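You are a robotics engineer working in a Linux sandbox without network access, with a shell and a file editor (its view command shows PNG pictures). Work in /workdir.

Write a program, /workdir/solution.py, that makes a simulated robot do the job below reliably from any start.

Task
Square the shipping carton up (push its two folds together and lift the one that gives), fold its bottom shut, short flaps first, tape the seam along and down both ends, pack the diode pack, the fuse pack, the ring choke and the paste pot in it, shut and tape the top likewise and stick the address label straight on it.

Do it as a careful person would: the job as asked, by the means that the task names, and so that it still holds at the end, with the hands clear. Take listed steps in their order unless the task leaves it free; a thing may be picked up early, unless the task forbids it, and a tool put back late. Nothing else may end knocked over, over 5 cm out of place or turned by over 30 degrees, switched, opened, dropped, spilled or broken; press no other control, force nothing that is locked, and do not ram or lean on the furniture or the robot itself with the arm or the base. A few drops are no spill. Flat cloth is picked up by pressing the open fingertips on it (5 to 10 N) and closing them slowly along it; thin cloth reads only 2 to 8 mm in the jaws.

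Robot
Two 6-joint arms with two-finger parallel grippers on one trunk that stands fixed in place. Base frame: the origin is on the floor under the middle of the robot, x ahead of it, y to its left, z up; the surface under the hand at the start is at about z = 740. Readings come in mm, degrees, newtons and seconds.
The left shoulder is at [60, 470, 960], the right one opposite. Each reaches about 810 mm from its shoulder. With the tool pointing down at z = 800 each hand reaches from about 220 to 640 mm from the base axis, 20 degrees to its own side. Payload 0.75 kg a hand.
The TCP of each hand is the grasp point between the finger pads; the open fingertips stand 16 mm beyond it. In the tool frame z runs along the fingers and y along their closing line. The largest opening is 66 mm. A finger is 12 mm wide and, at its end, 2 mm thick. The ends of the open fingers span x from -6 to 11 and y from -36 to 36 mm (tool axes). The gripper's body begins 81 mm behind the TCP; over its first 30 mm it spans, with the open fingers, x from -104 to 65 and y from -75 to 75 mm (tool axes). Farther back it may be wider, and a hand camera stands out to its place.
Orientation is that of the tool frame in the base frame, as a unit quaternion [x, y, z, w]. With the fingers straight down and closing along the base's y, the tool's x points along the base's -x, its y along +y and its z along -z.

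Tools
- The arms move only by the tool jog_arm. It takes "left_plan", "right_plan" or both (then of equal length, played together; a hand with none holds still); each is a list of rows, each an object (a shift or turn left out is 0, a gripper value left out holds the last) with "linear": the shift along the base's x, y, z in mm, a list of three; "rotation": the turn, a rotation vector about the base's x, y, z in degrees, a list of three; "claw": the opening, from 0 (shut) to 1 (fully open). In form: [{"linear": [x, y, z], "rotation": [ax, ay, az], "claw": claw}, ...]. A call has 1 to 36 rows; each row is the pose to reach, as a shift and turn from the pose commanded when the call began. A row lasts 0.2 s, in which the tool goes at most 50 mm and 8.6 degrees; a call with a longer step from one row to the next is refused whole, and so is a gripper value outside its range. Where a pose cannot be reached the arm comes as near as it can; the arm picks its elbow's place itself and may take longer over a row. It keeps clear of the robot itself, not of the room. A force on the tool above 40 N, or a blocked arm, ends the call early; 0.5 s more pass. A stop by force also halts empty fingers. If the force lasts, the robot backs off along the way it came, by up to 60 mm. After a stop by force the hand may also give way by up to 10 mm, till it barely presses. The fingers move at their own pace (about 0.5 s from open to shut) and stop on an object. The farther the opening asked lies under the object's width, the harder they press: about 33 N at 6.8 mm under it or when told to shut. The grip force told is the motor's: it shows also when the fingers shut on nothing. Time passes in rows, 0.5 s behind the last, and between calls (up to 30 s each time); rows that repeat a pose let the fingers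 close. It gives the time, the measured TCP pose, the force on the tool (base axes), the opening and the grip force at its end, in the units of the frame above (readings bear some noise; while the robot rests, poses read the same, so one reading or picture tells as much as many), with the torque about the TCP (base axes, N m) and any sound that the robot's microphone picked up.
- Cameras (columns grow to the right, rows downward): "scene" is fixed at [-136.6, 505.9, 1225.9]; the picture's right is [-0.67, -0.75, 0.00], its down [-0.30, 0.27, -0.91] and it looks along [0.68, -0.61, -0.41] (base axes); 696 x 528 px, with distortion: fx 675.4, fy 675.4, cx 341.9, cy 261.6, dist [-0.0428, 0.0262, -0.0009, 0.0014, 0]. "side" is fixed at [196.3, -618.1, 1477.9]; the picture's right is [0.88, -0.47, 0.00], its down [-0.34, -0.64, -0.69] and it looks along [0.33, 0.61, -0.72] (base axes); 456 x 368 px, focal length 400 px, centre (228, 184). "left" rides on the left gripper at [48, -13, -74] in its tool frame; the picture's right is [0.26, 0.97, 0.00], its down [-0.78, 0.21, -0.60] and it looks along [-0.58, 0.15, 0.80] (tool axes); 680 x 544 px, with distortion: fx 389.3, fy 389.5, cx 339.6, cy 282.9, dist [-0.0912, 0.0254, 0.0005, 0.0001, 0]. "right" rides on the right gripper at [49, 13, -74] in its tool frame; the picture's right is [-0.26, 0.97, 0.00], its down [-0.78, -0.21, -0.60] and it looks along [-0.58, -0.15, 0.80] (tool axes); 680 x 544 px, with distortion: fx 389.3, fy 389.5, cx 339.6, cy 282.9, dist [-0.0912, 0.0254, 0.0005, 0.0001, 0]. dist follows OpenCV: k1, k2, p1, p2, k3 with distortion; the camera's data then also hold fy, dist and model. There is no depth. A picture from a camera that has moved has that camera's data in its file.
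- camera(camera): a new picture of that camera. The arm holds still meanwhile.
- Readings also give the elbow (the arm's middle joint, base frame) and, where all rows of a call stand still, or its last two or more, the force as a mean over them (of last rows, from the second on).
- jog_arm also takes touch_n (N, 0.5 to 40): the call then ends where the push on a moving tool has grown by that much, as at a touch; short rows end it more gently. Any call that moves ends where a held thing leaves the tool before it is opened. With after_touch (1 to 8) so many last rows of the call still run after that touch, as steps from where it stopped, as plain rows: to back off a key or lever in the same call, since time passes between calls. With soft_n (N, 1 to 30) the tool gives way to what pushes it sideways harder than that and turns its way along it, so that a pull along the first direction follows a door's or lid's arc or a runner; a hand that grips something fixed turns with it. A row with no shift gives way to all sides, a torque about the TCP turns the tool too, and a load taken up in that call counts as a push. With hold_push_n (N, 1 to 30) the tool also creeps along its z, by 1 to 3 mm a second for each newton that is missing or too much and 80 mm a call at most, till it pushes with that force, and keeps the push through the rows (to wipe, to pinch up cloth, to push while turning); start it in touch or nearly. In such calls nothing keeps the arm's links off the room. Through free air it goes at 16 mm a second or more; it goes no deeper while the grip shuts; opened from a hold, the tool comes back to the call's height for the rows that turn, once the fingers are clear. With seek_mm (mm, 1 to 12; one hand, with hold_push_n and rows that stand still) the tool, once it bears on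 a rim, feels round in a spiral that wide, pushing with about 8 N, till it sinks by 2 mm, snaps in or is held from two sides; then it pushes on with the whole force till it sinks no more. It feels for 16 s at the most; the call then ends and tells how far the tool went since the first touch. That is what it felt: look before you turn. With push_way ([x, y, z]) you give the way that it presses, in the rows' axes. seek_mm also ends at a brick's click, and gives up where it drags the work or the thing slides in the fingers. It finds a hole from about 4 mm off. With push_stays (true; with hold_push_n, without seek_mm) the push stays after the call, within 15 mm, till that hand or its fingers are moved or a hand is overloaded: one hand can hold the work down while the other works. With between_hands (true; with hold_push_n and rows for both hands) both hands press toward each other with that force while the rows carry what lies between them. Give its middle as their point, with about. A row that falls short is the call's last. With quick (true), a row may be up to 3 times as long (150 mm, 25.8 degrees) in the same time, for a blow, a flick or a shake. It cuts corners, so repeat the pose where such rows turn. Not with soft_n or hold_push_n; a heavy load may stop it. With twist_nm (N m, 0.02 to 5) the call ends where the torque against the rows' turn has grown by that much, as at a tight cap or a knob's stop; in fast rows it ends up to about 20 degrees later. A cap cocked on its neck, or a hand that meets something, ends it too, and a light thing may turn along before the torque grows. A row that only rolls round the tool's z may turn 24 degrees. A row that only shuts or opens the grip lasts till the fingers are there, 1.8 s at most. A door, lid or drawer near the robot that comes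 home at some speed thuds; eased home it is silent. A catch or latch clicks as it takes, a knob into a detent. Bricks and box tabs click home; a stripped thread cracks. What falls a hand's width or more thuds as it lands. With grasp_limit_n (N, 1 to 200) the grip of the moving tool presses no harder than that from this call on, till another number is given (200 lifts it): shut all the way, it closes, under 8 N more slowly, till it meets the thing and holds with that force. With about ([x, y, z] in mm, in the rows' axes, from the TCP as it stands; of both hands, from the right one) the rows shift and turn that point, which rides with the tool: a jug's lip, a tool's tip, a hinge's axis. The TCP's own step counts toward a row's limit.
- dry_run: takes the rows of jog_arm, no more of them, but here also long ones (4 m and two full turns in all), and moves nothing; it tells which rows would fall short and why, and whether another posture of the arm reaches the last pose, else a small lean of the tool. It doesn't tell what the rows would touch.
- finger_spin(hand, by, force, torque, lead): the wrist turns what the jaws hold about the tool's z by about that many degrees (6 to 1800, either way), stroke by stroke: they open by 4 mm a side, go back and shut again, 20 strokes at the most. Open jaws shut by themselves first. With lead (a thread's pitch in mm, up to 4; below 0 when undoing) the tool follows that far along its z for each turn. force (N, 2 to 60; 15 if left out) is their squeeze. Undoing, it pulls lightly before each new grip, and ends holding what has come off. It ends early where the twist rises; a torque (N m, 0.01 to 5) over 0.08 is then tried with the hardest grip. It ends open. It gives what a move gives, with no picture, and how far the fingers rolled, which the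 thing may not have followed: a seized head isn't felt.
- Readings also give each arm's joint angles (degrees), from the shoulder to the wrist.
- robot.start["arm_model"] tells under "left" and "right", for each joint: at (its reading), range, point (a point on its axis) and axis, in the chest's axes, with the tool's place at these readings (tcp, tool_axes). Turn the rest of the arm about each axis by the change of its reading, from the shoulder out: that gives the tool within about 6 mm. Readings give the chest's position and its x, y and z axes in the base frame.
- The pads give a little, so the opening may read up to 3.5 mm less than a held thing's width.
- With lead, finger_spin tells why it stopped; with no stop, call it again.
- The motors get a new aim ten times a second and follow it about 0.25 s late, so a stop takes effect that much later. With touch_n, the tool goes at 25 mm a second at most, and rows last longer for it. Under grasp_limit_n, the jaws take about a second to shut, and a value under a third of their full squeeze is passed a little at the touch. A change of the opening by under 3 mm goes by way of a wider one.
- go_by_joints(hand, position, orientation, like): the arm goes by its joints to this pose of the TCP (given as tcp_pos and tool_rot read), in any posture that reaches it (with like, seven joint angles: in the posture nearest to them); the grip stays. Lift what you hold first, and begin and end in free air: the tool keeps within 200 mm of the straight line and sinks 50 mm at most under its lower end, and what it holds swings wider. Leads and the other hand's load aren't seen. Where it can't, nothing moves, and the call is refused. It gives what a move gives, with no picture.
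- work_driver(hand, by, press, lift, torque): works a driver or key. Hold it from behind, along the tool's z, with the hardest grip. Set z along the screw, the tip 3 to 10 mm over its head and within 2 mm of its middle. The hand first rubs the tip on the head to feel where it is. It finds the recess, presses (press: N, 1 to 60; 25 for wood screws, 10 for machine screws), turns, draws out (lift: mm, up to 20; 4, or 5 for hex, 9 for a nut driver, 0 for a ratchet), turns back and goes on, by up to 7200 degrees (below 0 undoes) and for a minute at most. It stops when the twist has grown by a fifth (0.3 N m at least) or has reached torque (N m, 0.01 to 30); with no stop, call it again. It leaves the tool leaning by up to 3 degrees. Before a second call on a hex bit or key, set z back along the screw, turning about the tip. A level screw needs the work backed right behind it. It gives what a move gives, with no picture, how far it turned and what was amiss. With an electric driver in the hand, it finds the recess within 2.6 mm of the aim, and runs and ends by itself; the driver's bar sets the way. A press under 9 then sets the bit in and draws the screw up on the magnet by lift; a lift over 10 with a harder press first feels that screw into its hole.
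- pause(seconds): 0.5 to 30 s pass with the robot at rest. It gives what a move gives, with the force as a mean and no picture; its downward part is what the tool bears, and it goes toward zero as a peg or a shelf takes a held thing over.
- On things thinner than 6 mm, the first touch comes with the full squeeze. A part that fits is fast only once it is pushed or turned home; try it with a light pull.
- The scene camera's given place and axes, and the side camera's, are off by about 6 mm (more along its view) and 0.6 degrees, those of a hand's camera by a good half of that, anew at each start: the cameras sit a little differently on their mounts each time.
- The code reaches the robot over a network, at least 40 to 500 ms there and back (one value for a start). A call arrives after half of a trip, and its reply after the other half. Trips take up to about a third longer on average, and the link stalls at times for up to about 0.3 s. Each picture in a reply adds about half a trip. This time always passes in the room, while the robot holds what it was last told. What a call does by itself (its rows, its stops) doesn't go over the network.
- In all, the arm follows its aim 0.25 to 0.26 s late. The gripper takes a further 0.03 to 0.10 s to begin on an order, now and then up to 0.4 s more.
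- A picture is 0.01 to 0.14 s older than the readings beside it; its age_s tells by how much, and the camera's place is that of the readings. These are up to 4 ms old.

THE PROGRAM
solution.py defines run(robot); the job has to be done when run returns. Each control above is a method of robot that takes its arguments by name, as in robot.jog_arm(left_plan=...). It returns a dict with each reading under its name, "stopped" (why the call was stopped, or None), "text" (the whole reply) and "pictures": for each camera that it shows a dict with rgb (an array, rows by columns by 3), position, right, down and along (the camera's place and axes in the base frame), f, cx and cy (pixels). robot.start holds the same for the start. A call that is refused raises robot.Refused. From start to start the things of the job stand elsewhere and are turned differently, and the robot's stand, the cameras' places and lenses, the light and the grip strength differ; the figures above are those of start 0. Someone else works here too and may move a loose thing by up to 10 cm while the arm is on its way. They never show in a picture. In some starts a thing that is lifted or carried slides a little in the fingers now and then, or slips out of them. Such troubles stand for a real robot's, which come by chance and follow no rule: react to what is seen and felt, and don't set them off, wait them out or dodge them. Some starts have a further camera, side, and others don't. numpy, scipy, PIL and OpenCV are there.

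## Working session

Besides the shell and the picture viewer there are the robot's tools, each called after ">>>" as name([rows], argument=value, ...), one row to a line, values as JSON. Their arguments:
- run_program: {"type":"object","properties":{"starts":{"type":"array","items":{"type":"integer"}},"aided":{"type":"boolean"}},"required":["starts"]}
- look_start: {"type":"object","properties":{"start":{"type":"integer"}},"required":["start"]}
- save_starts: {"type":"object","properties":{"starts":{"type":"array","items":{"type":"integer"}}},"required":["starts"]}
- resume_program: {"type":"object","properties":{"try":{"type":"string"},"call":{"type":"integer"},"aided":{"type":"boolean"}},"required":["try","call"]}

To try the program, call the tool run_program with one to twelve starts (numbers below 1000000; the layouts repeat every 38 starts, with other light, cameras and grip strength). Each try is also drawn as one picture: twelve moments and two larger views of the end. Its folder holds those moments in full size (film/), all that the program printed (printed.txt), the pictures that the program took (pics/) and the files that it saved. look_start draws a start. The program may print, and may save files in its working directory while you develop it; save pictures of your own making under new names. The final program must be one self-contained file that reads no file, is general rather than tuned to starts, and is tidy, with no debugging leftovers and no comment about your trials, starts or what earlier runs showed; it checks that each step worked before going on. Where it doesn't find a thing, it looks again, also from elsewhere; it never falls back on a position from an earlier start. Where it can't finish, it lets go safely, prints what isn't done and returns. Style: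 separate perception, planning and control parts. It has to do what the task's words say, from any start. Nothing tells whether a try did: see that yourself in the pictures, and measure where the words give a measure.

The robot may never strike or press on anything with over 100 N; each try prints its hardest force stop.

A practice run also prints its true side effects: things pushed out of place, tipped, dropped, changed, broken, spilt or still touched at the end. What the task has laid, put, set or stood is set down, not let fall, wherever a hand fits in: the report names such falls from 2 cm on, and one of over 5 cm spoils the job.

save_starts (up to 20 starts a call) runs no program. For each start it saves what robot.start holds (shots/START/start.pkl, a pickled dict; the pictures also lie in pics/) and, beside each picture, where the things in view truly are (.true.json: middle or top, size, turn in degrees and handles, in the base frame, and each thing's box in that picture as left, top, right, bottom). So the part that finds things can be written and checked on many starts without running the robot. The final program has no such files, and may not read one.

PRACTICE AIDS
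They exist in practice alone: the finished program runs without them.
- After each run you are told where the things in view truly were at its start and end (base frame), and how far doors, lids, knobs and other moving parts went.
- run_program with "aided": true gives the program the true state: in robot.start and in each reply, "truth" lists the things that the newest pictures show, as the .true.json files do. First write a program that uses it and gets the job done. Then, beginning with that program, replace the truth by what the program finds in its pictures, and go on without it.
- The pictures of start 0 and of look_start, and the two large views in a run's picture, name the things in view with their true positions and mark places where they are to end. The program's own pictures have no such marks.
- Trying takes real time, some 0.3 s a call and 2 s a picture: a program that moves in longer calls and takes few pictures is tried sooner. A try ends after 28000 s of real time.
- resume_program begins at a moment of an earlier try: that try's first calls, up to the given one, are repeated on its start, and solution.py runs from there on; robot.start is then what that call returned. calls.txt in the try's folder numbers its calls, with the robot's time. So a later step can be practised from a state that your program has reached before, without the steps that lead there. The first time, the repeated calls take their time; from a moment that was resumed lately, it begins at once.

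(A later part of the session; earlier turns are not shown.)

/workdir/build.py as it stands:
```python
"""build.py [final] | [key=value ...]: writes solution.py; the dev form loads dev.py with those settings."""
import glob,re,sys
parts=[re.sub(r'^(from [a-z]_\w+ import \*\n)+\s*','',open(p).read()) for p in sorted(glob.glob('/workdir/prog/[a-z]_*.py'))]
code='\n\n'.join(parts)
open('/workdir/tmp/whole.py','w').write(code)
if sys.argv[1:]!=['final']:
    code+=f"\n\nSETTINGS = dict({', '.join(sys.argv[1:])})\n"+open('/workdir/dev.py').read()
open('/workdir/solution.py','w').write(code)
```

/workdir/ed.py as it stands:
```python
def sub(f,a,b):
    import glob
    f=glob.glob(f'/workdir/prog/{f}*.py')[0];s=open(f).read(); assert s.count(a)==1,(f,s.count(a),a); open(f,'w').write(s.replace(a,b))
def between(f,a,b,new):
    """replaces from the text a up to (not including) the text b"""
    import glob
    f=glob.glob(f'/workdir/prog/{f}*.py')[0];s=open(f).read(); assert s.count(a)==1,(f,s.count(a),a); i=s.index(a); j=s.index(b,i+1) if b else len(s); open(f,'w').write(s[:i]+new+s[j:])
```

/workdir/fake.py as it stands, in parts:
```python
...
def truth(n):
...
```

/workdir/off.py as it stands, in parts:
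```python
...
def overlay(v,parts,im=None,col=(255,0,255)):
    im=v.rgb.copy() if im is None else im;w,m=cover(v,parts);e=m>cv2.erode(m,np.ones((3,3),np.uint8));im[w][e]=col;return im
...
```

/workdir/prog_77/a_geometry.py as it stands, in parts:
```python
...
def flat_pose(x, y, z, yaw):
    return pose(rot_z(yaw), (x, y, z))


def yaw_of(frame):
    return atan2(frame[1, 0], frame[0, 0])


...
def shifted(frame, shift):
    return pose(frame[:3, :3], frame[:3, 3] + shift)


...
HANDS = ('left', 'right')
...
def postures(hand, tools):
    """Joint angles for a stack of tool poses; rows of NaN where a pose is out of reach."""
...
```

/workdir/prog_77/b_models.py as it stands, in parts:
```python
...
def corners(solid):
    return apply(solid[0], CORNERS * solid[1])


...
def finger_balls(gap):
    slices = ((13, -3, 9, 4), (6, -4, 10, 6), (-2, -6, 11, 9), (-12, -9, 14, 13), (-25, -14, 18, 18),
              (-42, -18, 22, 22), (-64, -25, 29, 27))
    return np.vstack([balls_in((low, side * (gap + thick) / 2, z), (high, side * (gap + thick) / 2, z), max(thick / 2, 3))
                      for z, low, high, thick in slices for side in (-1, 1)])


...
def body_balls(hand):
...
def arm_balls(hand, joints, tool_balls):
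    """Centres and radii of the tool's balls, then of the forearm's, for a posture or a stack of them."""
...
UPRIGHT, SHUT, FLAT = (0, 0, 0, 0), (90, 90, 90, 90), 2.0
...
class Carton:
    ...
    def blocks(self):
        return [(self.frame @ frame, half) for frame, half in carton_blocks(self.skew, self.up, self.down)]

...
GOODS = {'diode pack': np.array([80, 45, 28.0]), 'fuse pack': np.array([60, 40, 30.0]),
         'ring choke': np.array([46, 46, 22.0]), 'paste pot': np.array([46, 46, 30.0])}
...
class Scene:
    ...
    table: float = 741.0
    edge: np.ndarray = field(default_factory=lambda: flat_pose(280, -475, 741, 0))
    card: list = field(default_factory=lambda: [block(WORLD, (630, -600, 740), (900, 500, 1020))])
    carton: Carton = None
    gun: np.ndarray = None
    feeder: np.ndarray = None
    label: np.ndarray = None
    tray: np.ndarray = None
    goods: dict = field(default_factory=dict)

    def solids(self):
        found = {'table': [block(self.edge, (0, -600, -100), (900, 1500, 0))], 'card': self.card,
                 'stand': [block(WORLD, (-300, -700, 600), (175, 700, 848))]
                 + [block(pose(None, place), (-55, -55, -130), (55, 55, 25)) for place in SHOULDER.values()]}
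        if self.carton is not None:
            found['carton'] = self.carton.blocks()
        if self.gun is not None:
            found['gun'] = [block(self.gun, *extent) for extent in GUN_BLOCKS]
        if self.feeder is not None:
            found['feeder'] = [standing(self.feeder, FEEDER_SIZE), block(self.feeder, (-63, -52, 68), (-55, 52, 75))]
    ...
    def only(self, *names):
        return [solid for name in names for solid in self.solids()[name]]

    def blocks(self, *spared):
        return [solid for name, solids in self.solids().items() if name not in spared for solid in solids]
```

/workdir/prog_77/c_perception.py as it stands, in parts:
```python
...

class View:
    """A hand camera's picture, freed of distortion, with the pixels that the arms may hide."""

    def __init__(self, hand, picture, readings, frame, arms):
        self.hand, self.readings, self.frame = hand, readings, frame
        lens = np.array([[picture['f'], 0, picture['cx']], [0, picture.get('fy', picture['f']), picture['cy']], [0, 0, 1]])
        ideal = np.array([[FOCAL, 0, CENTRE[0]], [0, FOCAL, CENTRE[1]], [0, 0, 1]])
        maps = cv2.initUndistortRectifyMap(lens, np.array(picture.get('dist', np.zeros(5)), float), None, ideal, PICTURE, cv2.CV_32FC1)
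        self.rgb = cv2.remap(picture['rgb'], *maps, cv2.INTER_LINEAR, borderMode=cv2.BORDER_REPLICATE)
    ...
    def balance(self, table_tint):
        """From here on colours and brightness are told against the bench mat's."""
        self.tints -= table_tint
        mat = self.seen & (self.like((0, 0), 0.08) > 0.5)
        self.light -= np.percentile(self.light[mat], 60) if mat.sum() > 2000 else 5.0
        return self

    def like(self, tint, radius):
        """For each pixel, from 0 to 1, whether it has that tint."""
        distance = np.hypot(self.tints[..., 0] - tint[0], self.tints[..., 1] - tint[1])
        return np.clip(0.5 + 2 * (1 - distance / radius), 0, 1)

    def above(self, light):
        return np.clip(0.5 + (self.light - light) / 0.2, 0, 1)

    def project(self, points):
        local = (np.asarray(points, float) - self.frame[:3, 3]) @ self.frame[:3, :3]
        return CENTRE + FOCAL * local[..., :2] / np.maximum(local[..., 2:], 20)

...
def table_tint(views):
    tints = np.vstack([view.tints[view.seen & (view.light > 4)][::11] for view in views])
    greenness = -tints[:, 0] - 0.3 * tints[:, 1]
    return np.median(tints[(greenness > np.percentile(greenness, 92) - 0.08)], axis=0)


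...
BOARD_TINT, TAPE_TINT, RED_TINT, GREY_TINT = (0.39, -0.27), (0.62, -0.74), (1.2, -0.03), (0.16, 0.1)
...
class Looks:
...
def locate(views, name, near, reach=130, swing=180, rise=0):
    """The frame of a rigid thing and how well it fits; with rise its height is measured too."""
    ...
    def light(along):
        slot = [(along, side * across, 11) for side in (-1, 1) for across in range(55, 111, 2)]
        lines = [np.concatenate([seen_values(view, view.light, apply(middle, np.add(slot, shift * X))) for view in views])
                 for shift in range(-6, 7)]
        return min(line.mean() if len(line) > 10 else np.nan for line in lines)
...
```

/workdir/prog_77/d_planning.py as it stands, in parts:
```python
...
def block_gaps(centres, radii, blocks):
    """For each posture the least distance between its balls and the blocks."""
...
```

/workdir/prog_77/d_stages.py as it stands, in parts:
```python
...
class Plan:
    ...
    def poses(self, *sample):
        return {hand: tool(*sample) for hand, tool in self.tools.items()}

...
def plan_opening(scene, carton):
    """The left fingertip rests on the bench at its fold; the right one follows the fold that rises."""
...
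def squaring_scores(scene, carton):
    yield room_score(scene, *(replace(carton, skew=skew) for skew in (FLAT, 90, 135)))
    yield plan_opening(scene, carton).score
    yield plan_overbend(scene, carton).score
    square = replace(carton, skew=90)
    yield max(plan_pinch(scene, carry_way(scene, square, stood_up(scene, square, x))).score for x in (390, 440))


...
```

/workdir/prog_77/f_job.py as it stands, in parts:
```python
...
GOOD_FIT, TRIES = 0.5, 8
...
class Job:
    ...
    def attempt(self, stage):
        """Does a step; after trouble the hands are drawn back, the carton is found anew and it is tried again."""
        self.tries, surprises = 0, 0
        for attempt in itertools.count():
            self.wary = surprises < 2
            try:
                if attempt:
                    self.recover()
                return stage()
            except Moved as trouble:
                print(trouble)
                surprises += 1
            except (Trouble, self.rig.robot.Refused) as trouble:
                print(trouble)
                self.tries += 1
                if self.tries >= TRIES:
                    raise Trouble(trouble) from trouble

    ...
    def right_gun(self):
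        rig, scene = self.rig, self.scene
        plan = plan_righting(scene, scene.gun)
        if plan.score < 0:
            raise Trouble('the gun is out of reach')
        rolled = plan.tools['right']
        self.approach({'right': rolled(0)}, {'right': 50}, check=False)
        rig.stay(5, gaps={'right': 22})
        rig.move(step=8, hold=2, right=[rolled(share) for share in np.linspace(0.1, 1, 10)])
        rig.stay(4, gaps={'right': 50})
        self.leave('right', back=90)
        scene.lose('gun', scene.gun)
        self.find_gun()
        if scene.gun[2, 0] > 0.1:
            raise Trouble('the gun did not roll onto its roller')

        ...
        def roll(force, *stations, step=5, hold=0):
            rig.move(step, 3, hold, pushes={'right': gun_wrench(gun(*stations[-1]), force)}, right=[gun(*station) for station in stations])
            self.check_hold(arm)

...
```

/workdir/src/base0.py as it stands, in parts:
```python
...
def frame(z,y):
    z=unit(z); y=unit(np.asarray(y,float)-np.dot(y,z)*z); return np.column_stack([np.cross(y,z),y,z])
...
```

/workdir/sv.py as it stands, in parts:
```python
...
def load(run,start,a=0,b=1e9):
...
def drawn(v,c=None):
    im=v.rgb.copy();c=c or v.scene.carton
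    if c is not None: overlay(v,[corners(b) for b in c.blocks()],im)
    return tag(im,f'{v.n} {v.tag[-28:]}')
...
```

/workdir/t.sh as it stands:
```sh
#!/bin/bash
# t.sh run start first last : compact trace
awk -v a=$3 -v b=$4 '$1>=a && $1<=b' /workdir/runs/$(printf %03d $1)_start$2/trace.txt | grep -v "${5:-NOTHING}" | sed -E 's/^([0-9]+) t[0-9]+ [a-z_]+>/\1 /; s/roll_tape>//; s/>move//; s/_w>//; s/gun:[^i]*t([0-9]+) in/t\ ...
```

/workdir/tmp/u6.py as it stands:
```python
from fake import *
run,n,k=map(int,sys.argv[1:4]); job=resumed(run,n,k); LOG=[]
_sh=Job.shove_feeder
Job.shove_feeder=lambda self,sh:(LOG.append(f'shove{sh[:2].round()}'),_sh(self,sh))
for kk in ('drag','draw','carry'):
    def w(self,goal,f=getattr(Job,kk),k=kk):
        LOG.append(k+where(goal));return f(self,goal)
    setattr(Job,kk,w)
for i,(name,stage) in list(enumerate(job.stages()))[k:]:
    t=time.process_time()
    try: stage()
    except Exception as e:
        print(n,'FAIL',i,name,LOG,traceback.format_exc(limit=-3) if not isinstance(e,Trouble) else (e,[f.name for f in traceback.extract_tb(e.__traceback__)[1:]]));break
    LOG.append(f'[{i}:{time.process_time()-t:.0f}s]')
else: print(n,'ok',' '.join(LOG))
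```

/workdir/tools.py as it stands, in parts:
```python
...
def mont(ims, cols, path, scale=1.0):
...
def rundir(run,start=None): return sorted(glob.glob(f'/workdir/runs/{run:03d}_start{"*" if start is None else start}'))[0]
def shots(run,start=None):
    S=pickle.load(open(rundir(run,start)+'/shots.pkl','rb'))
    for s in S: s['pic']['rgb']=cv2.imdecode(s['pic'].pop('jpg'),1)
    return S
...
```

```bash
cd /workdir && sed -n '/    def bring/,/def drag/p' prog/f_job.py; sed -n '/^def room_shift/,/^def /p;/^def squaring_scores/,/^def /p;/^def plan_opening/,/^def /p' prog/d_stages.py | grep -v "^$"; cat > tmp/v1.py <<'E'
from sv import *
from c_perception import *
from d_stages import *
V=load(77,87,107,109)
sc=V[0].scene
print(sc.feeder[:3,3].round(),yaw_of(sc.feeder),sc.label[:3,3].round(),sc.table,sc.carton.frame[:3,3].round())
print([round(s,1) for s in squaring_scores(sc,sc.carton)])
p=plan_opening(sc,sc.carton); print(p.score,p.poses(FLAT,12)['left'].round(2))
v=V[0]; im=drawn(v); overlay(v,[corners(b) for b in sc.only('feeder')],im)
mont([im,cv2.imread('runs/077_start87/film/'+sorted(os.listdir('runs/077_start87/film'))[6])[...,::-1]],2,'tmp/a.png',.7) if 0 else mont([im,drawn(V[1])],2,'tmp/a.png',.6)
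E
./py tmp/v1.py
```

```text
    def bring(self, scores, seeds):
        """Moves the carton until it stands where scores(scene, carton) are good."""
        scene = self.scene
        for moving in (3, 6, 9, 12, 48, 60):
            start = scene.carton
            score, goal = best_place(start, seeds, lambda there: itertools.chain(scores(scene, there), reaching_scores(scene, start, there)), moving)
            if score <= GRAZING:
                raise Trouble('there is no room for the carton')
            if goal is start:
                return start
            self.drag(goal) if start.skew < 45 else self.draw(goal) if start.pinchable else self.carry(goal)
            self.eyes.see_carton()
            seeds = [(*goal.middle[:2], yaw_of(goal.frame))]
        raise Trouble('the carton does not go where it is led')

    def drag(self, goal):
def room_shift(scene):
    """The shift that takes the feeder well to the left, about square to its side, or None."""
    def score(shift):
        there = replace(scene)
        there.shift_feeder(shift)
        return min(feeder_gap(scene, [shifted(scene.feeder, share * shift) for share in (0.25, 0.5, 0.75, 1)]) + 4,
                   plan_shove(scene, shift).score, plan_peeling(there).score, 8)
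    square = yaw_of(scene.feeder) + 90
    for length in np.arange(ROOMY - scene.feeder[1, 3], 40, -20):
        shift = max((length * heading(square + swing) for swing in (0, -8, 8, -16, 16)), key=score)
        if score(shift) > 0:
            return shift
    return None
def yielding_scores(scene, carton, home):
def plan_opening(scene, carton):
    """The left fingertip rests on the bench at its fold; the right one follows the fold that rises."""
    footing = carton.footing()
    def left(stance, skew, out):
        corner, rise = leading(stance)
        return footing @ with_tip_at(rot_z(180) @ stance, np.array([-LENGTH / 2 - out, 0, rise]), corner)
    def right(stance, skew, out):
        fold = np.array([LENGTH / 2 + WIDTH * cos(skew) + out, 0, BOARD + 0.8 + WIDTH * sin(skew)])
        return footing @ with_tip_at(stance, fold, leading(stance)[0])
    samples = [(FLAT, 12), (FLAT, -5), (30, -5), (60, -5), (20, 20)]
    return plan_hands(scene, samples, [replace(carton, skew=skew) for skew, _ in samples],
                      Wish('left', left, fold_stances('left'), elbow=LOADED_ELBOW, standoff=30),
                      Wish('right', right, fold_stances('right'), standoff=30))
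def plan_overbend(scene, carton):
def squaring_scores(scene, carton):
    yield room_score(scene, *(replace(carton, skew=skew) for skew in (FLAT, 90, 135)))
    yield plan_opening(scene, carton).score
    yield plan_overbend(scene, carton).score
    square = replace(carton, skew=90)
    yield max(plan_pinch(scene, carry_way(scene, square, stood_up(scene, square, x))).score for x in (390, 440))
# ---- Moving the squared carton
def stood_up(scene, carton, x):
[460. 206. 734.] -7.500000000000001 [430. 210. 809.] 738.0 [456. -59. 812.]
[np.float64(24.1), np.float64(1.4), np.float64(4.9), np.float64(0.4)]
1.4081844151094174 [[ -0.6  -0.8  -0.1 474.8]
 [ -0.7   0.6  -0.4  65.2]
 [  0.3  -0.2  -0.9 753.7]
 [  0.    0.    0.    1. ]]
```

View /workdir/tmp/a.png

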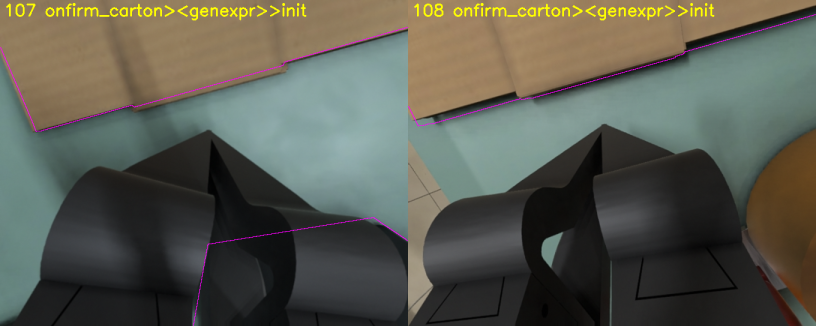

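```bash
cd /workdir && cat > tmp/v1.py <<'E'
from sv import *
from c_perception import *
from d_stages import *
V=load(77,87,100,109)
sc=V[-1].scene
for v in V[:1]:
    print({k:(t.get('centre'),t.get('turn',t.get('yaw'))) for k,t in v.truth.items() if 'carton ' not in k})
p=plan_opening(sc,sc.carton); tool=p.poses(FLAT,12)['left']
for dz in (0,6,14):
  j=postures('left',np.array([shifted(tool,dz*Z)]))[0]
  B=np.vstack([finger_balls(0),body_balls('left')])
  c,r=arm_balls('left',j,B)
  for name,sol in sc.solids().items():
    g=[float(block_gaps(c[i:i+1],r[i:i+1],sol)) for i in range(len(r))]
    i=int(np.argmin(g))
    if g[i]<25 and name not in('table','carton'): print(dz,name,round(g[i],1),c[i].round(),r[i],B[i] if i<len(B) else 'arm')
E
./py tmp/v1.py; sed -n '/^def body_balls/,/^def arm_balls/p' prog/b_models.py; ./t.sh 77 87 113 135 "look" | cut -c1-150 | grep "|l"; grep -m3 -E "mount|calib" runs/077_start87/out.txt | cut -c1-250
```

```text
{'c': ([454.0, -59.0, 742.0], -98.0), 'diode pack': ([609.0, 203.0, 759.0], 98.0), 'c inside': (None, -98.0), 'fuse pack': ([596.0, 299.0, 760.0], 98.0), 'ring choke': ([685.0, 210.0, 756.0], 98.0), 'paste pot': ([672.0, 304.0, 760.0], 98.0), 'address label': ([426.0, 208.0, 815.0], -97.0), 'label feeder': ([452.0, 205.0, 777.0], -97.0), 'c left bottom flap': ([381.0, -19.0, 748.0], None), 'c front bottom flap': ([373.0, -48.0, 742.0], None), 'c left wall': ([458.0, -30.0, 748.0], None), 'c back bottom flap': ([354.0, -187.0, 751.0], None), 'c right bottom flap': ([354.0, -217.0, 744.0], None), 'c back wall': ([435.0, -198.0, 751.0], None), 'c left top flap': ([535.0, -40.0, 748.0], None), 'c front top flap': ([534.0, -71.0, 742.0], None), 'red tape gun': ([497.0, -439.0, 769.0], 15.0), 'c right wall': ([430.0, -228.0, 744.0],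 None), 'c back top flap': ([515.0, -209.0, 750.0], None), 'c right top flap': ([507.0, -239.0, 744.0], None), 'yellow banana plug': ([822.0, -406.0, 751.0], -90.0), 'goods tray': ([641.0, 250.0, 746.0], 98.0), 'black banana plug': ([822.0, 222.0, 751.0], -90.0), 'red banana plug': ([822.0, 298.0, 751.0], -90.0), 'green banana plug': ([822.0, 186.0, 751.0], -90.0)}
0 feeder 2.1 [435. 144. 827.] 17.0 [ -7.  61. -97.  17.]
0 label 14.5 [435. 144. 827.] 17.0 [ -7.  61. -97.  17.]
6 feeder 4.9 [524. 189. 815.] 8.0 [ -99.   19. -103.    8.]
6 label 18.0 [435. 144. 833.] 17.0 [ -7.  61. -97.  17.]
14 feeder 10.1 [524. 189. 823.] 8.0 [ -99.   19. -103.    8.]
14 label 23.6 [435. 144. 841.] 17.0 [ -7.  61. -97.  17.]
def body_balls(hand):
    camera = 13 * SIDE[hand]
    return np.vstack([balls_in((-24, -78, -97), (24, 78, -97), 17), balls_in((-5, 0, -215), (-5, 0, -100), 36),
                      balls_in((33, camera - 21, -86), (66, camera + 21, -86), 16),
                      balls_in((25, camera, -105), (55, camera, -105), 14),
                      balls_in((-108, -27, -117), (-35, 27, -117), 22),
                      [(-99, y, z, 8) for y in (-19, 19) for z in (-103, -131)]])


def arm_balls(hand, joints, tool_balls):
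113 withdraw>stay |l [476 60 754] e[0 0 0] F[6 -5 0] g0.1/0 lw=2 c[454 -59 742]y-98t0 
114 withdraw |l [476 80 789] e[-2 1 -5] F[14 -9 -6] g0.1/0 lw=2 c[454 -59 742]y-98t0 
119 approach>travel |l [473 70 772] e[-1 1 -1] F[2 -1 3] g0.0/26 lw=2 c[454 -59 742]y-98t0 
123 approach |l [475 61 754] e[3 4 8] F[-19 17 17] g0.0/26 |r [427 -313 746] e[2 1 0] F[-6 -2 5] g0.0/26 lw=2 c[454 -59 742]y-98t0 
124 approach>settle |l [475 60 753] e[0 0 0] F[1 -1 1] g0.0/0 |r [424 -314 745] e[0 0 0] F[-2 0 0] g0.0/26 lw=2 c[454 -59 742]y-98t0 
127 withdraw>stay |l [475 60 754] e[0 0 0] F[2 -1 0] g0.0/0 lw=2 c[454 -59 742]y-98t0 
128 withdraw |l [477 80 789] e[-1 1 -6] F[13 -9 -5] g0.0/0 lw=2 c[454 -59 742]y-98t0 
133 approach>travel |l [473 72 771] e[-1 2 -3] F[-8 4 2] g0.0/26 lw=2 c[454 -59 742]y-98t0 
== 0 calibrating the cameras call 0 t0 real 0
```

```bash
cd /workdir && grep -n "tint" prog/f_job.py prog/e_control.py | cut -c1-170; sed -n '/^def mat_tint/,/^def /p;/^def table_tint/,/^def /p' prog/c_perception.py; grep -n -A4 "^def block(" prog/a_geometry.py; cat > tmp/v1.py <<'E'
from sv import *
import glob
out=[]
for d in sorted(glob.glob('runs/07[1-7]_start*')):
    try: S=pickle.load(open(d+'/shots.pkl','rb'))
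    except Exception: continue
    for cam in HANDS:
        P=[s for s in S if s['cam']==cam and s['tint'] is not None][:4]
        if not P: continue
        g=[];cl=[]
        for s in P:
            im=cv2.imdecode(s['pic']['jpg'],1)[::4,::4].astype(int)
            m=(im[...,1]>im[...,0]+8)&(im[...,1]>90); g.append(np.percentile(im[...,1][m],60) if m.any() else 0)
        out.append((int(max(g)),d.split('start')[1]+cam[0],np.round(P[0]['tint'],2).tolist()))
seen=set()
o=[x for x in sorted(out,reverse=True) if not(x[1] in seen or seen.add(x[1]))]
print(len(o)); print([(a,b,[round(t,2) for t in c]) for a,b,c in o[:12]+o[-4:]]); print([a for a,_,_ in o]); print(np.percentile([c for _,_,c in o],[0,10,50,90,100],axis=0).round(2).T)
E
time ./py tmp/v1.py
```

```text
prog/f_job.py:207:            rig[hand].recalibrate(*found[hand], table_tint(views[hand]))
prog/e_control.py:39:        self.offsets, self.mount, self.tint = np.zeros(6), MOUNT[hand], None
prog/e_control.py:107:    def recalibrate(self, offsets, mount, tint):
prog/e_control.py:109:        self.offsets, self.mount, self.tint = offsets, mount, tint
prog/e_control.py:249:        return view if self[hand].tint is None else view.balance(self[hand].tint)
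def table_tint(views):
    tints = np.vstack([view.tints[view.seen & (view.light > 4)][::11] for view in views])
    greenness = -tints[:, 0] - 0.3 * tints[:, 1]
    return np.median(tints[(greenness > np.percentile(greenness, 92) - 0.08)], axis=0)


def find_card(spots, table):
69
[(255, '81l', [-0.11, -0.08]), (215, '65l', [-0.17, -0.12]), (208, '25l', [-0.21, -0.01]), (205, '5l', [-0.18, 0.01]), (204, '33l', [-0.18, -0.05]), (197, '67r', [-0.19, -0.07]), (194, '51l', [-0.18, -0.11]), (192, '25r', [-0.17, -0.07]), (190, '11l', [-0.2, -0.05]), (189, '83r', [-0.14, -0.11]), (188, '14l', [-0.17, -0.1]), (186, '11r', [-0.19, -0.08]), (136, '16l', [-0.16, -0.07]), (135, '54r', [-0.24, 0.01]), (134, '44r', [-0.12, -0.17]), (128, '32r', [-0.21, -0.05])]
[255, 215, 208, 205, 204, 197, 194, 192, 190, 189, 188, 186, 185, 184, 182, 182, 182, 181, 180, 180, 180, 179, 177, 177, 176, 173, 173, 173, 170, 169, 169, 168, 167, 167, 166, 166, 165, 165, 165, 163, 163, 162, 162, 160, 160, 159, 158, 158, 158, 158, 158, 158, 156, 155, 155, 154, 154, 150, 148, 147, 146, 144, 143, 142, 137, 136, 135, 134, 128]
[[-0.3 -0.2 -0.2 -0.1 -0.1]
 [-0.2 -0.1 -0.1 -0.   0. ]]
real	0m4.963s
user	0m2.864s
sys	0m1.138s
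```

```bash
cd /workdir && grep -n -A3 "^def block(" prog/*.py; cat > tmp/e1.py <<'E'
from ed import *
sub('c_',"""        self.tints -= table_tint
        mat = self.seen & (self.like((0, 0), 0.08) > 0.5)
        self.light -= np.percentile(self.light[mat], 60) if mat.sum() > 2000 else 5.0
        return self
""","""        self.tints -= table_tint
        self.mend_glare()
        mat = self.seen & (self.like((0, 0), 0.08) > 0.5)
        self.light -= np.percentile(self.light[mat], 60) if mat.sum() > 2000 else 5.0
        return self

    def mend_glare(self):
        \"\"\"Where the picture is burnt out, pale green is the mat, yellow is board or tape, and white is brighter than the mat.\"\"\"
        red, green, blue = np.moveaxis(self.rgb > BURNT, -1, 0)
        warmth, blueness = np.moveaxis(self.tints, -1, 0)
        yellow = red & (blueness < -0.08)
        blueness[yellow & green] = np.minimum(blueness[yellow & green], BOARD_TINT[1])
        warmth[yellow] = np.maximum(warmth[yellow], BOARD_TINT[0] + (BOARD_TINT[1] - blueness[yellow]) / 2)
        self.tints[green & (self.rgb[..., 0] < BURNT - 12)] = 0
        self.light[green & blue & (warmth != 0)] += 0.25
""")
sub('c_',"view.seen & (view.light > 4)][::11]","view.seen & (view.light > 4) & (view.rgb.max(-1) < BURNT - 8)][::11]")
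sub('c_',"class View:","class View:")
E
./py tmp/e1.py; sed -n 1,12p prog/c_perception.py; sed -n '/def survey/,/def shove_feeder/p' prog/f_job.py
```

```text
prog/b_models.py:14:def block(frame, low, high):
prog/b_models.py-15-    low, high = np.asarray(low, float), np.asarray(high, float)
prog/b_models.py-16-    return frame @ pose(None, (low + high) / 2), np.abs(high - low) / 2
prog/b_models.py-17-
from b_models import *


# ======================================================================================
# Perception: the hand cameras' pictures, their calibration, and models fitted to colours
# ======================================================================================

FOCAL, CENTRE, PICTURE = 365.0, np.array([340.0, 283.0]), (680, 544)


class View:
    """A hand camera's picture, freed of distortion, with the pixels that the arms may hide."""
    def survey(self):
        scene, eyes = self.scene, self.eyes
        scene.label = flat_pose(350, 130, scene.table + FEEDER_SIZE[2], 0)
        views = self.find_feeder(200)
        scene.table = scene.feeder[2, 3]
        scene.tray, over_tray = eyes.find('tray', flat_pose(575, 190, scene.table, 0), ('left',), 170)
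        for name in GOODS:
            near = shifted(scene.tray, TRAY_FLOOR * Z)
            frame, quality = locate(over_tray, name, near, 95)
            scene.goods[name] = frame if quality > LOOKS[name].good_fit else eyes.find(name, near, ('left',), 110, distance=260)[0]
        middle, over_carton = eyes.find('flat carton', flat_pose(460, -160, scene.table, -90), HANDS, 180, distance=420)
        gun, over_gun = eyes.find('gun', flat_pose(625, -540, scene.table + GUN_HALF, 0), ('right',), 180, 40, distance=400)
        scene.edge = find_edge(views + over_carton + over_gun, scene.table)
        scene.carton, scene.gun = flat_carton(giving_way(over_carton, middle)), gun

    # ---- Making room

    def shove_feeder(self, shift):
```

```bash
cd /workdir && cat > tmp/e1.py <<'E'
from ed import *
sub('c_',"(680, 544)\n\n\nclass View","(680, 544)\nBURNT = 248\n\n\nclass View")
sub('b_',"""    def blocks(self, *spared):
        return [solid for name, solids in self.solids().items() if name not in spared for solid in solids]
""","""    def blocks(self, *spared):
        \"\"\"What has to be kept clear of. The hands pass low over the feeder, so it is given headroom.\"\"\"
        more = {'feeder': self.berth + 8 * Z, 'gun': self.berth, 'card': self.berth}
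        return [(frame, half + more.get(name, 0)) for name, solids in self.solids().items() if name not in spared for frame, half in solids]
""")
sub('b_',"""    goods: dict = field(default_factory=dict)

    def solids""","""    goods: dict = field(default_factory=dict)
    berth: float = 0.0      # the tall things are kept this much farther off after a hand has run into something

    def solids""")
sub('f_',"""                self.tries += 1
                if self.tries >= TRIES:""","""                self.tries += 1
                self.scene.berth = self.scene.berth + 6 if 'passed its limit' in str(trouble) else self.scene.berth // 2
                if self.tries >= TRIES:""")
sub('f_',"self.tries, surprises = 0, 0","self.tries = self.scene.berth = surprises = 0")
E
./py tmp/e1.py; cat > tmp/v1.py <<'E'
from sv import *
from c_perception import *
import sv
S=pickle.load(open(rundir(77,81)+'/shots.pkl','rb'))
V=[]
for s in S:
    if s['cam']!='left' or s['n']>47: continue
    s['pic']['rgb']=cv2.imdecode(s['pic'].pop('jpg'),1)
    v=View(s['cam'],s['pic'],s['readings'],s['frame'],s['arms']); v.n=s['n']; v.stage=s['stage']; V.append(v)
t=table_tint([v for v in V if v.stage==0]); print(t)
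W=[v.balance(t) for v in V if v.stage==1]
for i,v in enumerate(W):
    vs=W[max(0,i-1):i+1]; o=[]
    for name,near,a in (('label',flat_pose(350,130,815,0),(200,50,3)),('tray',flat_pose(575,190,740,0),(170,)),('flat carton',flat_pose(460,-160,740,-90),(180,)),*((n,flat_pose(611,149,745,0),(95,)) for n in GOODS)):
        f,q=locate(vs,name,near,*a); o.append(f'{name[:5]} {f[:3,3].round()} {yaw_of(f):.0f} q{q:.2f}')
    print(v.n,'; '.join(o))
g=lambda m:np.dstack([((m+1)*127).clip(0,255).astype(np.uint8)]*3)
mont([g(f(v)) for v in W[:3] for f in (label_colour,board_colour,bench_colour,pot_colour)],4,'tmp/a.png',.35)
E
./py tmp/v1.py
```

```text
[-0.2 -0.1]
38 label [392.  86. 812.] 6 q0.72; tray [620. 151. 740.] -86 q0.47; flat  [ 478. -232.  740.] -112 q0.74; diode [664. 225. 745.] 3 q0.34; fuse  [632.  57. 745.] -28 q0.48; ring  [572. 194. 745.] -5 q0.56; paste [576.  93. 745.] -5 q0.46
40 label [393.  88. 815.] 6 q0.82; tray [620. 151. 740.] -86 q0.51; flat  [ 478. -232.  740.] -112 q0.66; diode [648. 195. 745.] -88 q0.49; fuse  [648.  98. 745.] 78 q0.24; ring  [572. 193. 745.] -5 q0.69; paste [579.  99. 745.] -5 q0.66
42 label [393.  88. 816.] 6 q0.84; tray [614. 150. 740.] -88 q0.50; flat  [ 478. -232.  740.] -112 q0.72; diode [648. 194. 745.] -85 q0.84; fuse  [654.  97. 745.] -89 q0.50; ring  [571. 192. 745.] -5 q0.91; paste [578.  98. 745.] -5 q0.83
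44 label [391.  89. 820.] 6 q0.83; tray [614. 150. 740.] -87 q0.66; flat  [ 476. -232.  740.] -112 q0.86; diode [648. 194. 745.] -86 q0.82; fuse  [653.  96. 745.] -84 q0.44; ring  [571. 192. 745.] -5 q0.93; paste [578.  98. 745.] -5 q0.88
46 label [392.  89. 816.] 6 q0.93; tray [618. 151. 740.] -86 q0.52; flat  [ 478. -231.  740.] -111 q0.82; diode [649. 196. 745.] -85 q0.70; fuse  [644.  97. 745.] -88 q0.51; ring  [572. 193. 745.] -5 q0.94; paste [579.  99. 745.] -5 q0.86
```

View /workdir/tmp/a.png

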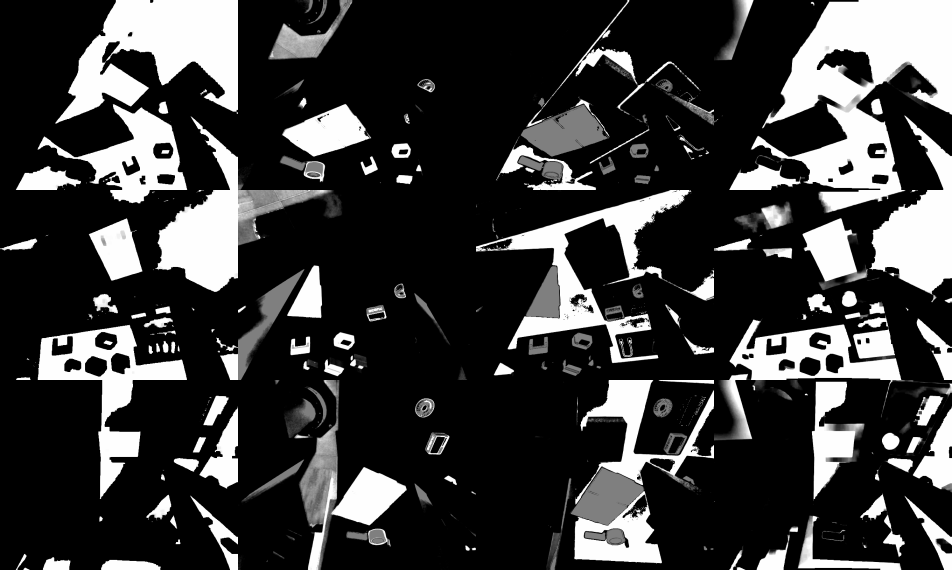

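```bash
cd /workdir && ./py -c "
from ed import *
sub('c_','view.like(TAPE_TINT, 0.35), view.like(RED_TINT, 0.6)])','view.like(TAPE_TINT, 0.35), view.like(RED_TINT, 0.6),\n                                view.rgb.min(-1) >= BURNT - 12])')"; python build.py; ls -d runs/07[0124]_start* | sed 's/runs.//; s/_start/:/' | tr '\n' ' '; echo; L=""; for s in 12 14 15 17 18 19 20 21 23 24 25 26 28 30; do r=$(ls -d runs/07[0124]_start$s 2>/dev/null | tail -1 | sed 's/runs.0//; s/_.*//'); [ -n "$r" ] && L="$L $r:$s"; done; L="77:87 77:113 $L"; echo $L; time (echo $L | tr ' ' '\n' | timeout 500 xargs -P2 -I{} sh -c './py tmp/u6.py $(echo {} | tr ":" " ") 2 2>&1 | grep -v "^$" | tail -1 | sed "s/\[[0-9]*:[0-9]s\] *//g" | cut -c1-260')
```

```text
070:1 070:10 070:12 070:15 070:23 070:3 070:30 070:8 071:11 071:13 071:16 071:22 071:24 071:27 071:29 071:39 071:41 071:5 071:6 071:68 072:0 072:10 072:11 072:14 072:17 072:18 072:2 072:24 072:4 072:5 072:7 072:9 074:14 074:18 074:19 074:20 074:21 074:25 074:26 074:28 074:4 074:5 074:7 074:9 
77:87 77:113 70:12 74:14 70:15 72:17 74:18 74:19 74:20 74:21 70:23 72:24 74:25 74:26 74:28 70:30
87 ok shove[-12.  69.] drag(511,-131,-72) draw(430,-60,-80) draw(420,-170,0) carry(420,-170,0) carry(420,-170,-180) draw(424,-232,0) draw(430,-132,-55) draw(432,-182,-5) carry(430,-130,-25) shove[  9. -69.] 
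113 ok shove[21. 73.] drag(462,-150,-105) draw(404,-60,-70) draw(392,-60,-70) draw(420,-170,-0) carry(420,-170,-0) carry(420,-170,180) draw(460,-184,0) draw(454,-120,-60) draw(432,-182,-5) carry(430,-130,-25) shove[-18. -73.] 
12 ok shove[-30.  92.] drag(450,-210,-95) draw(356,-144,-90) draw(380,-120,-90) draw(420,-170,-0) carry(420,-170,-0) carry(420,-170,180) draw(424,-232,0) draw(430,-132,-55) draw(432,-182,-5) carry(430,-130,-25) shove[ 26. -92.] 
14 ok drag(462,-150,-100) draw(430,-84,-70) draw(420,-170,-0) carry(420,-170,-0) carry(420,-170,180) draw(460,-196,20) draw(454,-120,-60) draw(432,-182,-5) carry(430,-130,-25) 
15 ok shove[  5. 236.] drag(400,-186,-110) draw(358,-36,-115) draw(420,-170,-0) carry(420,-170,-0) carry(420,-170,180) draw(460,-172,0) draw(454,-120,-60) draw(432,-182,-5) carry(404,-130,-20) carry(400,-182,5) shove[  -7. -117.] shove[  -7. -117.] 
17 ok shove[-24. 117.] drag(462,-174,-100) draw(430,-84,-70) draw(420,-170,-0) carry(420,-170,-0) carry(420,-170,180) draw(424,-232,0) draw(430,-132,-55) draw(420,-170,0) carry(418,-130,-25) shove[  20. -117.] 
18 ok shove[-19.  67.] drag(462,-90,-110) draw(368,-180,-90) draw(380,-120,-90) draw(420,-170,-0) carry(420,-170,-0) carry(420,-170,180) draw(424,-232,0) draw(430,-132,-55) draw(432,-182,-5) carry(430,-130,-25) shove[ 17. -68.] 
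19 ok shove[-31.  69.] drag(438,-114,-110) draw(356,-108,-90) draw(380,-108,-90) draw(420,-170,-0) carry(420,-170,-0) carry(420,-170,180) draw(460,-196,20) draw(454,-120,-60) draw(432,-182,-5) carry(430,-130,-25) shove[ 29. -70.] 
20 ok shove[-22.  76.] drag(438,-126,-110) draw(394,-48,-110) draw(420,-170,-0) carry(420,-170,-0) carry(420,-170,180) draw(424,-232,0) draw(430,-132,-55) draw(420,-170,0) carry(418,-130,-25) shove[ 19. -76.] 
21 ok drag(504,-158,-81) draw(430,-89,-81) draw(420,-170,-0) carry(420,-170,-0) carry(420,-170,180) draw(424,-232,0) draw(430,-132,-55) draw(420,-170,-0) carry(418,-130,-25) 
23 ok shove[-19. 101.] drag(450,-126,-110) draw(406,-60,-110) draw(406,-60,-100) draw(420,-170,-0) carry(420,-170,-0) carry(420,-170,180) draw(424,-232,0) draw(430,-132,-55) draw(420,-170,-0) carry(418,-130,-25) shove[  15. -100.] 
KeyError: 2
24 ok shove[-69. 155.] drag(436,-174,-105) draw(320,-132,-90) draw(420,-170,0) carry(420,-170,0) carry(420,-170,-180) draw(460,-172,0) draw(454,-120,-60) draw(432,-182,-5) carry(430,-130,-25) carry(460,-134,-5) shove[ 34. -77.] shove[ 34. -77.] 
26 ok drag(438,-126,-110) draw(406,-60,-110) draw(406,-60,-100) draw(420,-170,-0) carry(420,-170,-0) carry(420,-170,180) draw(424,-232,0) draw(430,-132,-55) draw(432,-182,-5) carry(430,-130,-25) 
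28 ok shove[-23. 126.] drag(438,-126,-110) draw(382,-60,-110) draw(420,-170,-0) carry(420,-170,-0) carry(420,-170,180) draw(460,-184,0) draw(454,-120,-60) draw(420,-170,0) carry(418,-130,-25) shove[  18. -127.] 
30 ok shove[ 29. 106.] drag(438,-138,-110) draw(454,-12,-90) draw(454,-24,-90) draw(420,-170,-0) carry(420,-170,-0) carry(420,-170,180) draw(460,-172,0) draw(454,-120,-60) draw(432,-182,-5) carry(406,-130,-25) shove[ -33. -104.] 
real	3m59.305s
user	7m31.595s
sys	0m5.456s
```

```bash
cd /workdir && ./py -c "
from ed import *
sub('f_','''                if 'rip' in rig.heard[heard:] or 'snap' in rig.heard:
                    break
                roll(0 * Z, (128, sag - depth, 1, aside))
''','''                if 'rip' not in rig.heard[heard:]:
                    roll(0 * Z, (128, sag - depth, 1, aside))
                if 'rip' in rig.heard[heard:] or 'snap' in rig.heard:
                    break
')"; ./t.sh 77 113 92 114 "settle|look|feel" | cut -c1-175 | tail -11;  ./t.sh 77 113 236 258 "settle|look|withdraw" | cut -c1-175; grep -E "^(114|169|2[2-6].) +see" runs/077_start113/out.txt | cut -c1-230; ./t.sh 77 77 760 790 "settle|look|withdraw" | grep right_gun | cut -c1-170; ./py tmp/v2.py 77 76 77 78 83 84 85
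```

```text
102 stay |l [489 -11 753] e[-28 -30 4] F[-9 12 7] g0.0/23 |r [409 -297 749] e[-5 17 1] F[-8 -5 3] g0.0/26 lw=2 c[486 -68 742]y-108t0 
103 move |l [480 -19 753] e[-37 -39 4] F[-9 9 5] g0.0/22 |r [410 -288 771] e[-5 24 3] F[-1 0 -8] g0.0/26 lw=2 c[480 -75 742]y-107t0 
104 move |l [480 -20 753] e[-37 -39 4] F[-7 8 6] g0.0/23 |r [411 -276 806] e[-7 26 3] F[-1 0 -7] g0.0/26 lw=2 c[480 -75 742]y-107t0 
105 move |l [479 -19 753] e[-37 -39 4] F[-8 7 4] g0.0/23 |r [415 -270 826] e[-6 21 2] F[0 0 -7] g0.0/26 lw=2 c[480 -75 742]y-107t0 
106 move |l [483 -17 753] e[-34 -37 4] F[5 -7 3] g0.0/23 |r [420 -257 844] e[-6 18 1] F[0 0 -7] g0.0/26 lw=2 c[480 -75 742]y-107t0 
107 move |l [491 -10 753] e[-26 -29 4] F[1 -4 4] g0.0/23 |r [428 -246 859] e[-4 12 2] F[-2 -2 -6] g0.0/25 lw=2 c[487 -68 742]y-108t0 
108 move |l [492 -9 753] e[-25 -29 4] F[-1 -4 4] g0.0/23 |r [431 -239 864] e[-4 9 0] F[-10 -4 0] g0.0/26 lw=2 c[487 -67 742]y-108t0 
109 move |l [515 27 753] e[-8 -11 4] F[10 -11 -4] g0.0/23 |r [411 -326 790] e[0 0 -1] F[0 -1 3] g0.0/26 lw=2 c[521 -42 742]y-93t0 
110 leave |l [516 53 772] e[-1 -1 -3] F[12 -9 -6] g0.0/23 |r [412 -336 818] e[0 0 -1] F[0 1 -7] g0.0/25 lw=2 c[521 -42 742]y-93t0 
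111 see>see_carton>look>travel |l [366 18 1024] e[-2 -2 -1] F[0 -1 -6] g65.8/0 bw=178 rw=2 c[521 -42 742]y-93t0 
113 see>see_carton>look>travel |r [321 -263 1030] e[1 -1 -1] F[1 0 -6] g66.1/0 lw=2 c[521 -42 742]y-93t0 
236 see>see_carton>look>travel |l [255 10 1074] e[0 1 -1] F[0 3 1] g66.0/0 c[338 -91 856]y-65t85 
238 see>see_carton>look>travel |r [391 -223 1082] e[0 -1 0] F[-6 -4 -2] g65.9/0 c[338 -91 856]y-65t85 
240 see>see_carton>look>travel |l [417 256 1135] e[1 0 1] F[2 -2 -6] g66.0/0 c[338 -91 856]y-65t85 
242 see>see_carton>look>travel |r [159 -135 1196] e[0 0 1] F[1 1 -5] g65.9/0 c[338 -91 856]y-65t85 
244 bring>draw>rest>travel |l [327 372 1000] e[1 0 3] F[8 -2 3] g66.0/0 c[338 -91 856]y-65t85 
245 bring>draw>approach>travel |r [341 -86 986] e[1 0 0] F[-8 -10 -3] g30.2/0 c[338 -91 856]y-65t85 
247 withdraw>stay |r [342 -85 985] e[1 1 0] F[-8 -11 -4] g30.2/0 c[338 -91 856]y-65t85 
248 withdraw>stay |l [326 373 1000] e[0 0 0] F[7 -2 0] g66.0/0 c[338 -91 856]y-65t85 
249 see>see_carton>look>travel |l [306 97 1110] e[0 -1 -1] F[-6 9 -9] g66.0/0 c[338 -91 856]y-65t85 
251 see>see_carton>look>travel |r [286 -203 1117] e[0 0 2] F[5 7 6] g66.2/0 c[338 -91 856]y-65t85 
253 bring>draw>rest>travel |l [325 373 998] e[-1 1 1] F[7 -2 4] g66.0/0 c[338 -91 856]y-65t85 
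254 bring>draw>approach>travel |r [344 -83 986] e[0 0 0] F[-8 -12 -4] g30.0/0 c[338 -91 856]y-65t85 
256 bring>draw>approach |r [344 -82 941] e[0 1 1] F[1 3 4] g30.0/0 fbf=-2 ftf=2 c[316 -103 856]y-64t90 
257 bring>draw>stay |r [344 -82 941] e[0 1 0] F[0 0 4] g0.0/26 fbf=-2 ftf=2 c[316 -103 856]y-64t90 
258 bring>draw>stay |r [344 -82 940] e[0 1 0] F[0 1 3] g29.7/0 fbf=-2 ftf=2 c[316 -103 856]y-64t90 
114   see mine[485 -80 746]y-107 sk21 up[0 0 0 0] -> mine[520 -36 746]y-92 sk2 up[0 0 0 0] | true lw=2 c[521 -42 742]y-93t0
169   see mine[458 -98 748]y-102 sk21 up[0 0 0 0] -> mine[465 -77 748]y-104 sk2 up[0 0 0 0] | true lw=2 c[466 -81 742]y-105t0
221   see mine[464 -76 742]y-103 sk90 up[0 0 0 0] -> mine[473 -66 742]y-100 sk92 up[0 0 0 0] | true  c[473 -70 742]y-101t0
243   see mine[340 -93 856]y-65 sk92 up[0 0 0 0] -> mine[342 -88 856]y-66 sk90 up[0 0 0 0] | true  c[338 -91 856]y-65t85
252   see mine[342 -88 856]y-66 sk90 up[0 0 0 0] -> mine[346 -85 856]y-62 sk86 up[  0   0   2 -11] | true  c[338 -91 856]y-65t85
265   see mine[346 -85 856]y-62 sk86 up[  0   0   2 -11] -> mine[ 320 -100  856]y-62 sk90 up[0 0 0 0] | true fbf=-2 ftf=2 c[ 316 -103  856]y-64t90
766 return_gun>fetch_gun>right_gun>approach>travel |r [500 -575 802] e[1 1 0] F[4 -1 3] g49.9/0 c[424 -260 787]y173t90 t90 tool[92 1 29] M-0.06
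767 return_gun>fetch_gun>right_gun>approach |r [500 -575 759] e[0 1 2] F[2 0 3] g49.9/0 c[424 -260 787]y173t90 t90 tool[92 0 -14] M0.01
768 return_gun>fetch_gun>right_gun>approach>settle |r [499 -575 756] e[0 1 -1] F[0 0 4] g49.9/0 c[424 -260 787]y173t90 t90 tool[91 1 -17] M0.07
769 return_gun>fetch_gun>right_gun>stay |r [499 -575 756] e[-1 1 -1] F[1 0 4] g33.8/32 c[424 -260 787]y173t90 t90 tool[91 1 -17] M-0.01
770 return_gun>fetch_gun>right_gun |r [385 -507 896] e[0 -1 -2] F[10 -1 -6] g33.8/32 c[424 -260 787]y173t90 t90 tool[56 -1 85] M-0.01
771 return_gun>fetch_gun>right_gun>stay |r [385 -506 898] e[0 -1 0] F[9 -1 -2] g49.7/0 c[424 -260 787]y173t90 t90 tool[-65 -1 125] M0.02
772 return_gun>fetch_gun>right_gun>leave |r [386 -505 989] e[1 0 0] F[1 0 -5] g49.7/0 c[424 -260 787]y173t90 t90 tool[-64 -2 216] M0.05
773 return_gun>fetch_gun>right_gun>find_gun>find>look>travel |r [367 -578 1042] e[0 -1 1] F[0 2 -6] g65.4/0 c[424 -260 787]y173t90 t90 tool[-57 -42 272] M-0.01
783 return_gun>fetch_gun>right_gun>approach>travel |r [519 -591 802] e[-2 -1 0] F[-10 2 2] g49.5/0 c[424 -260 787]y173t90 t90 tool[93 2 29] M0.03
784 return_gun>fetch_gun>right_gun>approach |r [520 -590 757] e[0 0 0] F[1 0 3] g49.5/0 c[424 -260 787]y173t90 t90 tool[94 -1 -16] M0.05
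785 return_gun>fetch_gun>right_gun>stay |r [520 -590 756] e[0 0 -1] F[1 0 4] g33.6/32 c[424 -260 787]y173t90 t90 tool[94 0 -17] M0.08
786 return_gun>fetch_gun>right_gun |r [405 -521 897] e[0 0 -2] F[12 -3 -7] g33.6/32 c[424 -260 787]y173t90 t90 tool[58 0 86] M-0.02
787 return_gun>fetch_gun>right_gun>stay |r [405 -521 899] e[0 0 0] F[9 -2 -3] g49.6/0 c[424 -260 787]y173t90 t90 tool[59 0 88] M0.01
788 return_gun>fetch_gun>right_gun>leave |r [406 -520 988] e[1 1 -1] F[1 1 -5] g49.6/0 c[424 -260 787]y173t90 t90 tool[59 -2 177] M0.01
789 return_gun>fetch_gun>right_gun>find_gun>find>look>travel |r [390 -595 1043] e[0 0 2] F[5 -2 -2] g65.4/0 c[424 -260 787]y173t90 t90 tool[-64 82 233] M0.01  File "<string>", line 6
    ''','''                if 'rip' not in rig.heard[heard:]:
        ^
SyntaxError: unterminated triple-quoted string literal (detected at line 10)
```

View /workdir/tmp/a.png

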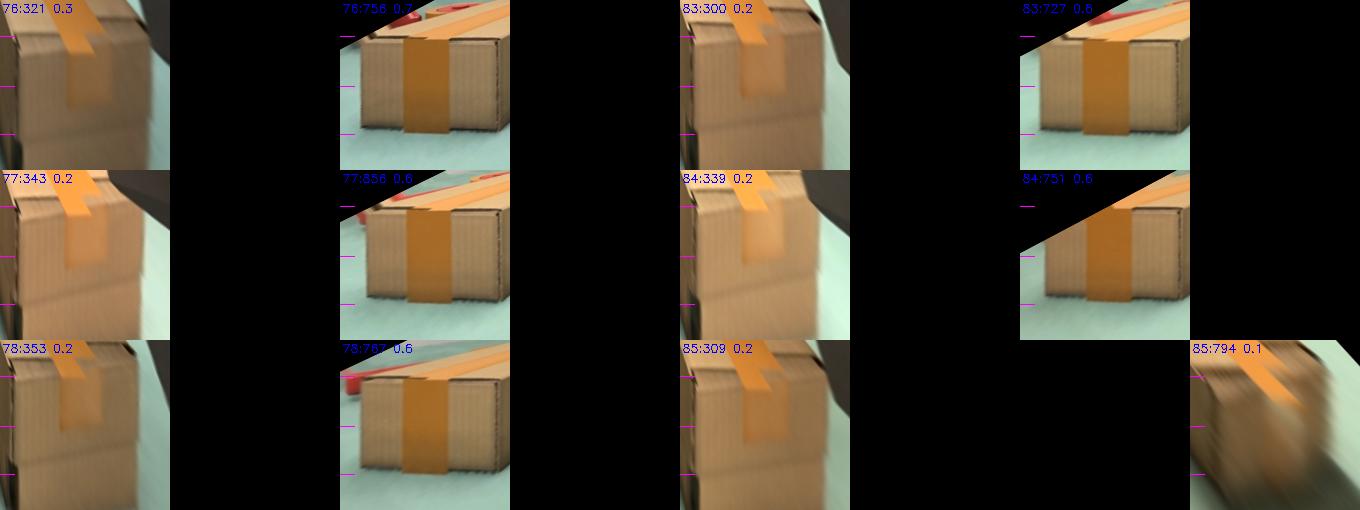

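```bash
cd /workdir && cat > tmp/e1.py <<'E'
from ed import *
sub('f_',"""                if 'rip' in rig.heard[heard:] or 'snap' in rig.heard:
                    break
                roll(0 * Z, (128, sag - depth, 1, aside))
""","""                if 'rip' not in rig.heard[heard:]:
                    roll(0 * Z, (128, sag - depth, 1, aside))
                if 'rip' in rig.heard[heard:] or 'snap' in rig.heard:
                    break
""")
sub('f_',"np.linspace(0.1, 1, 10)])","np.linspace(0.1, 1.07, 10)])")
E
./py tmp/e1.py; grep -n "BURNT - 12" prog/c_perception.py | cut -c1-120; ls patch.py; python build.py && ./py tmp/u6.py 76 31 16 2>&1 | tail -2; rm -rf prog_78; cp -r prog prog_78
```

```text
51:        self.tints[green & (self.rgb[..., 0] < BURNT - 12)] = 0
210:                                view.rgb.min(-1) >= BURNT - 12])
31 ok [16:1s] carry(418,-130,-25) [17:4s] [18:0s]
ls: cannot access 'patch.py': No such file or directory
```

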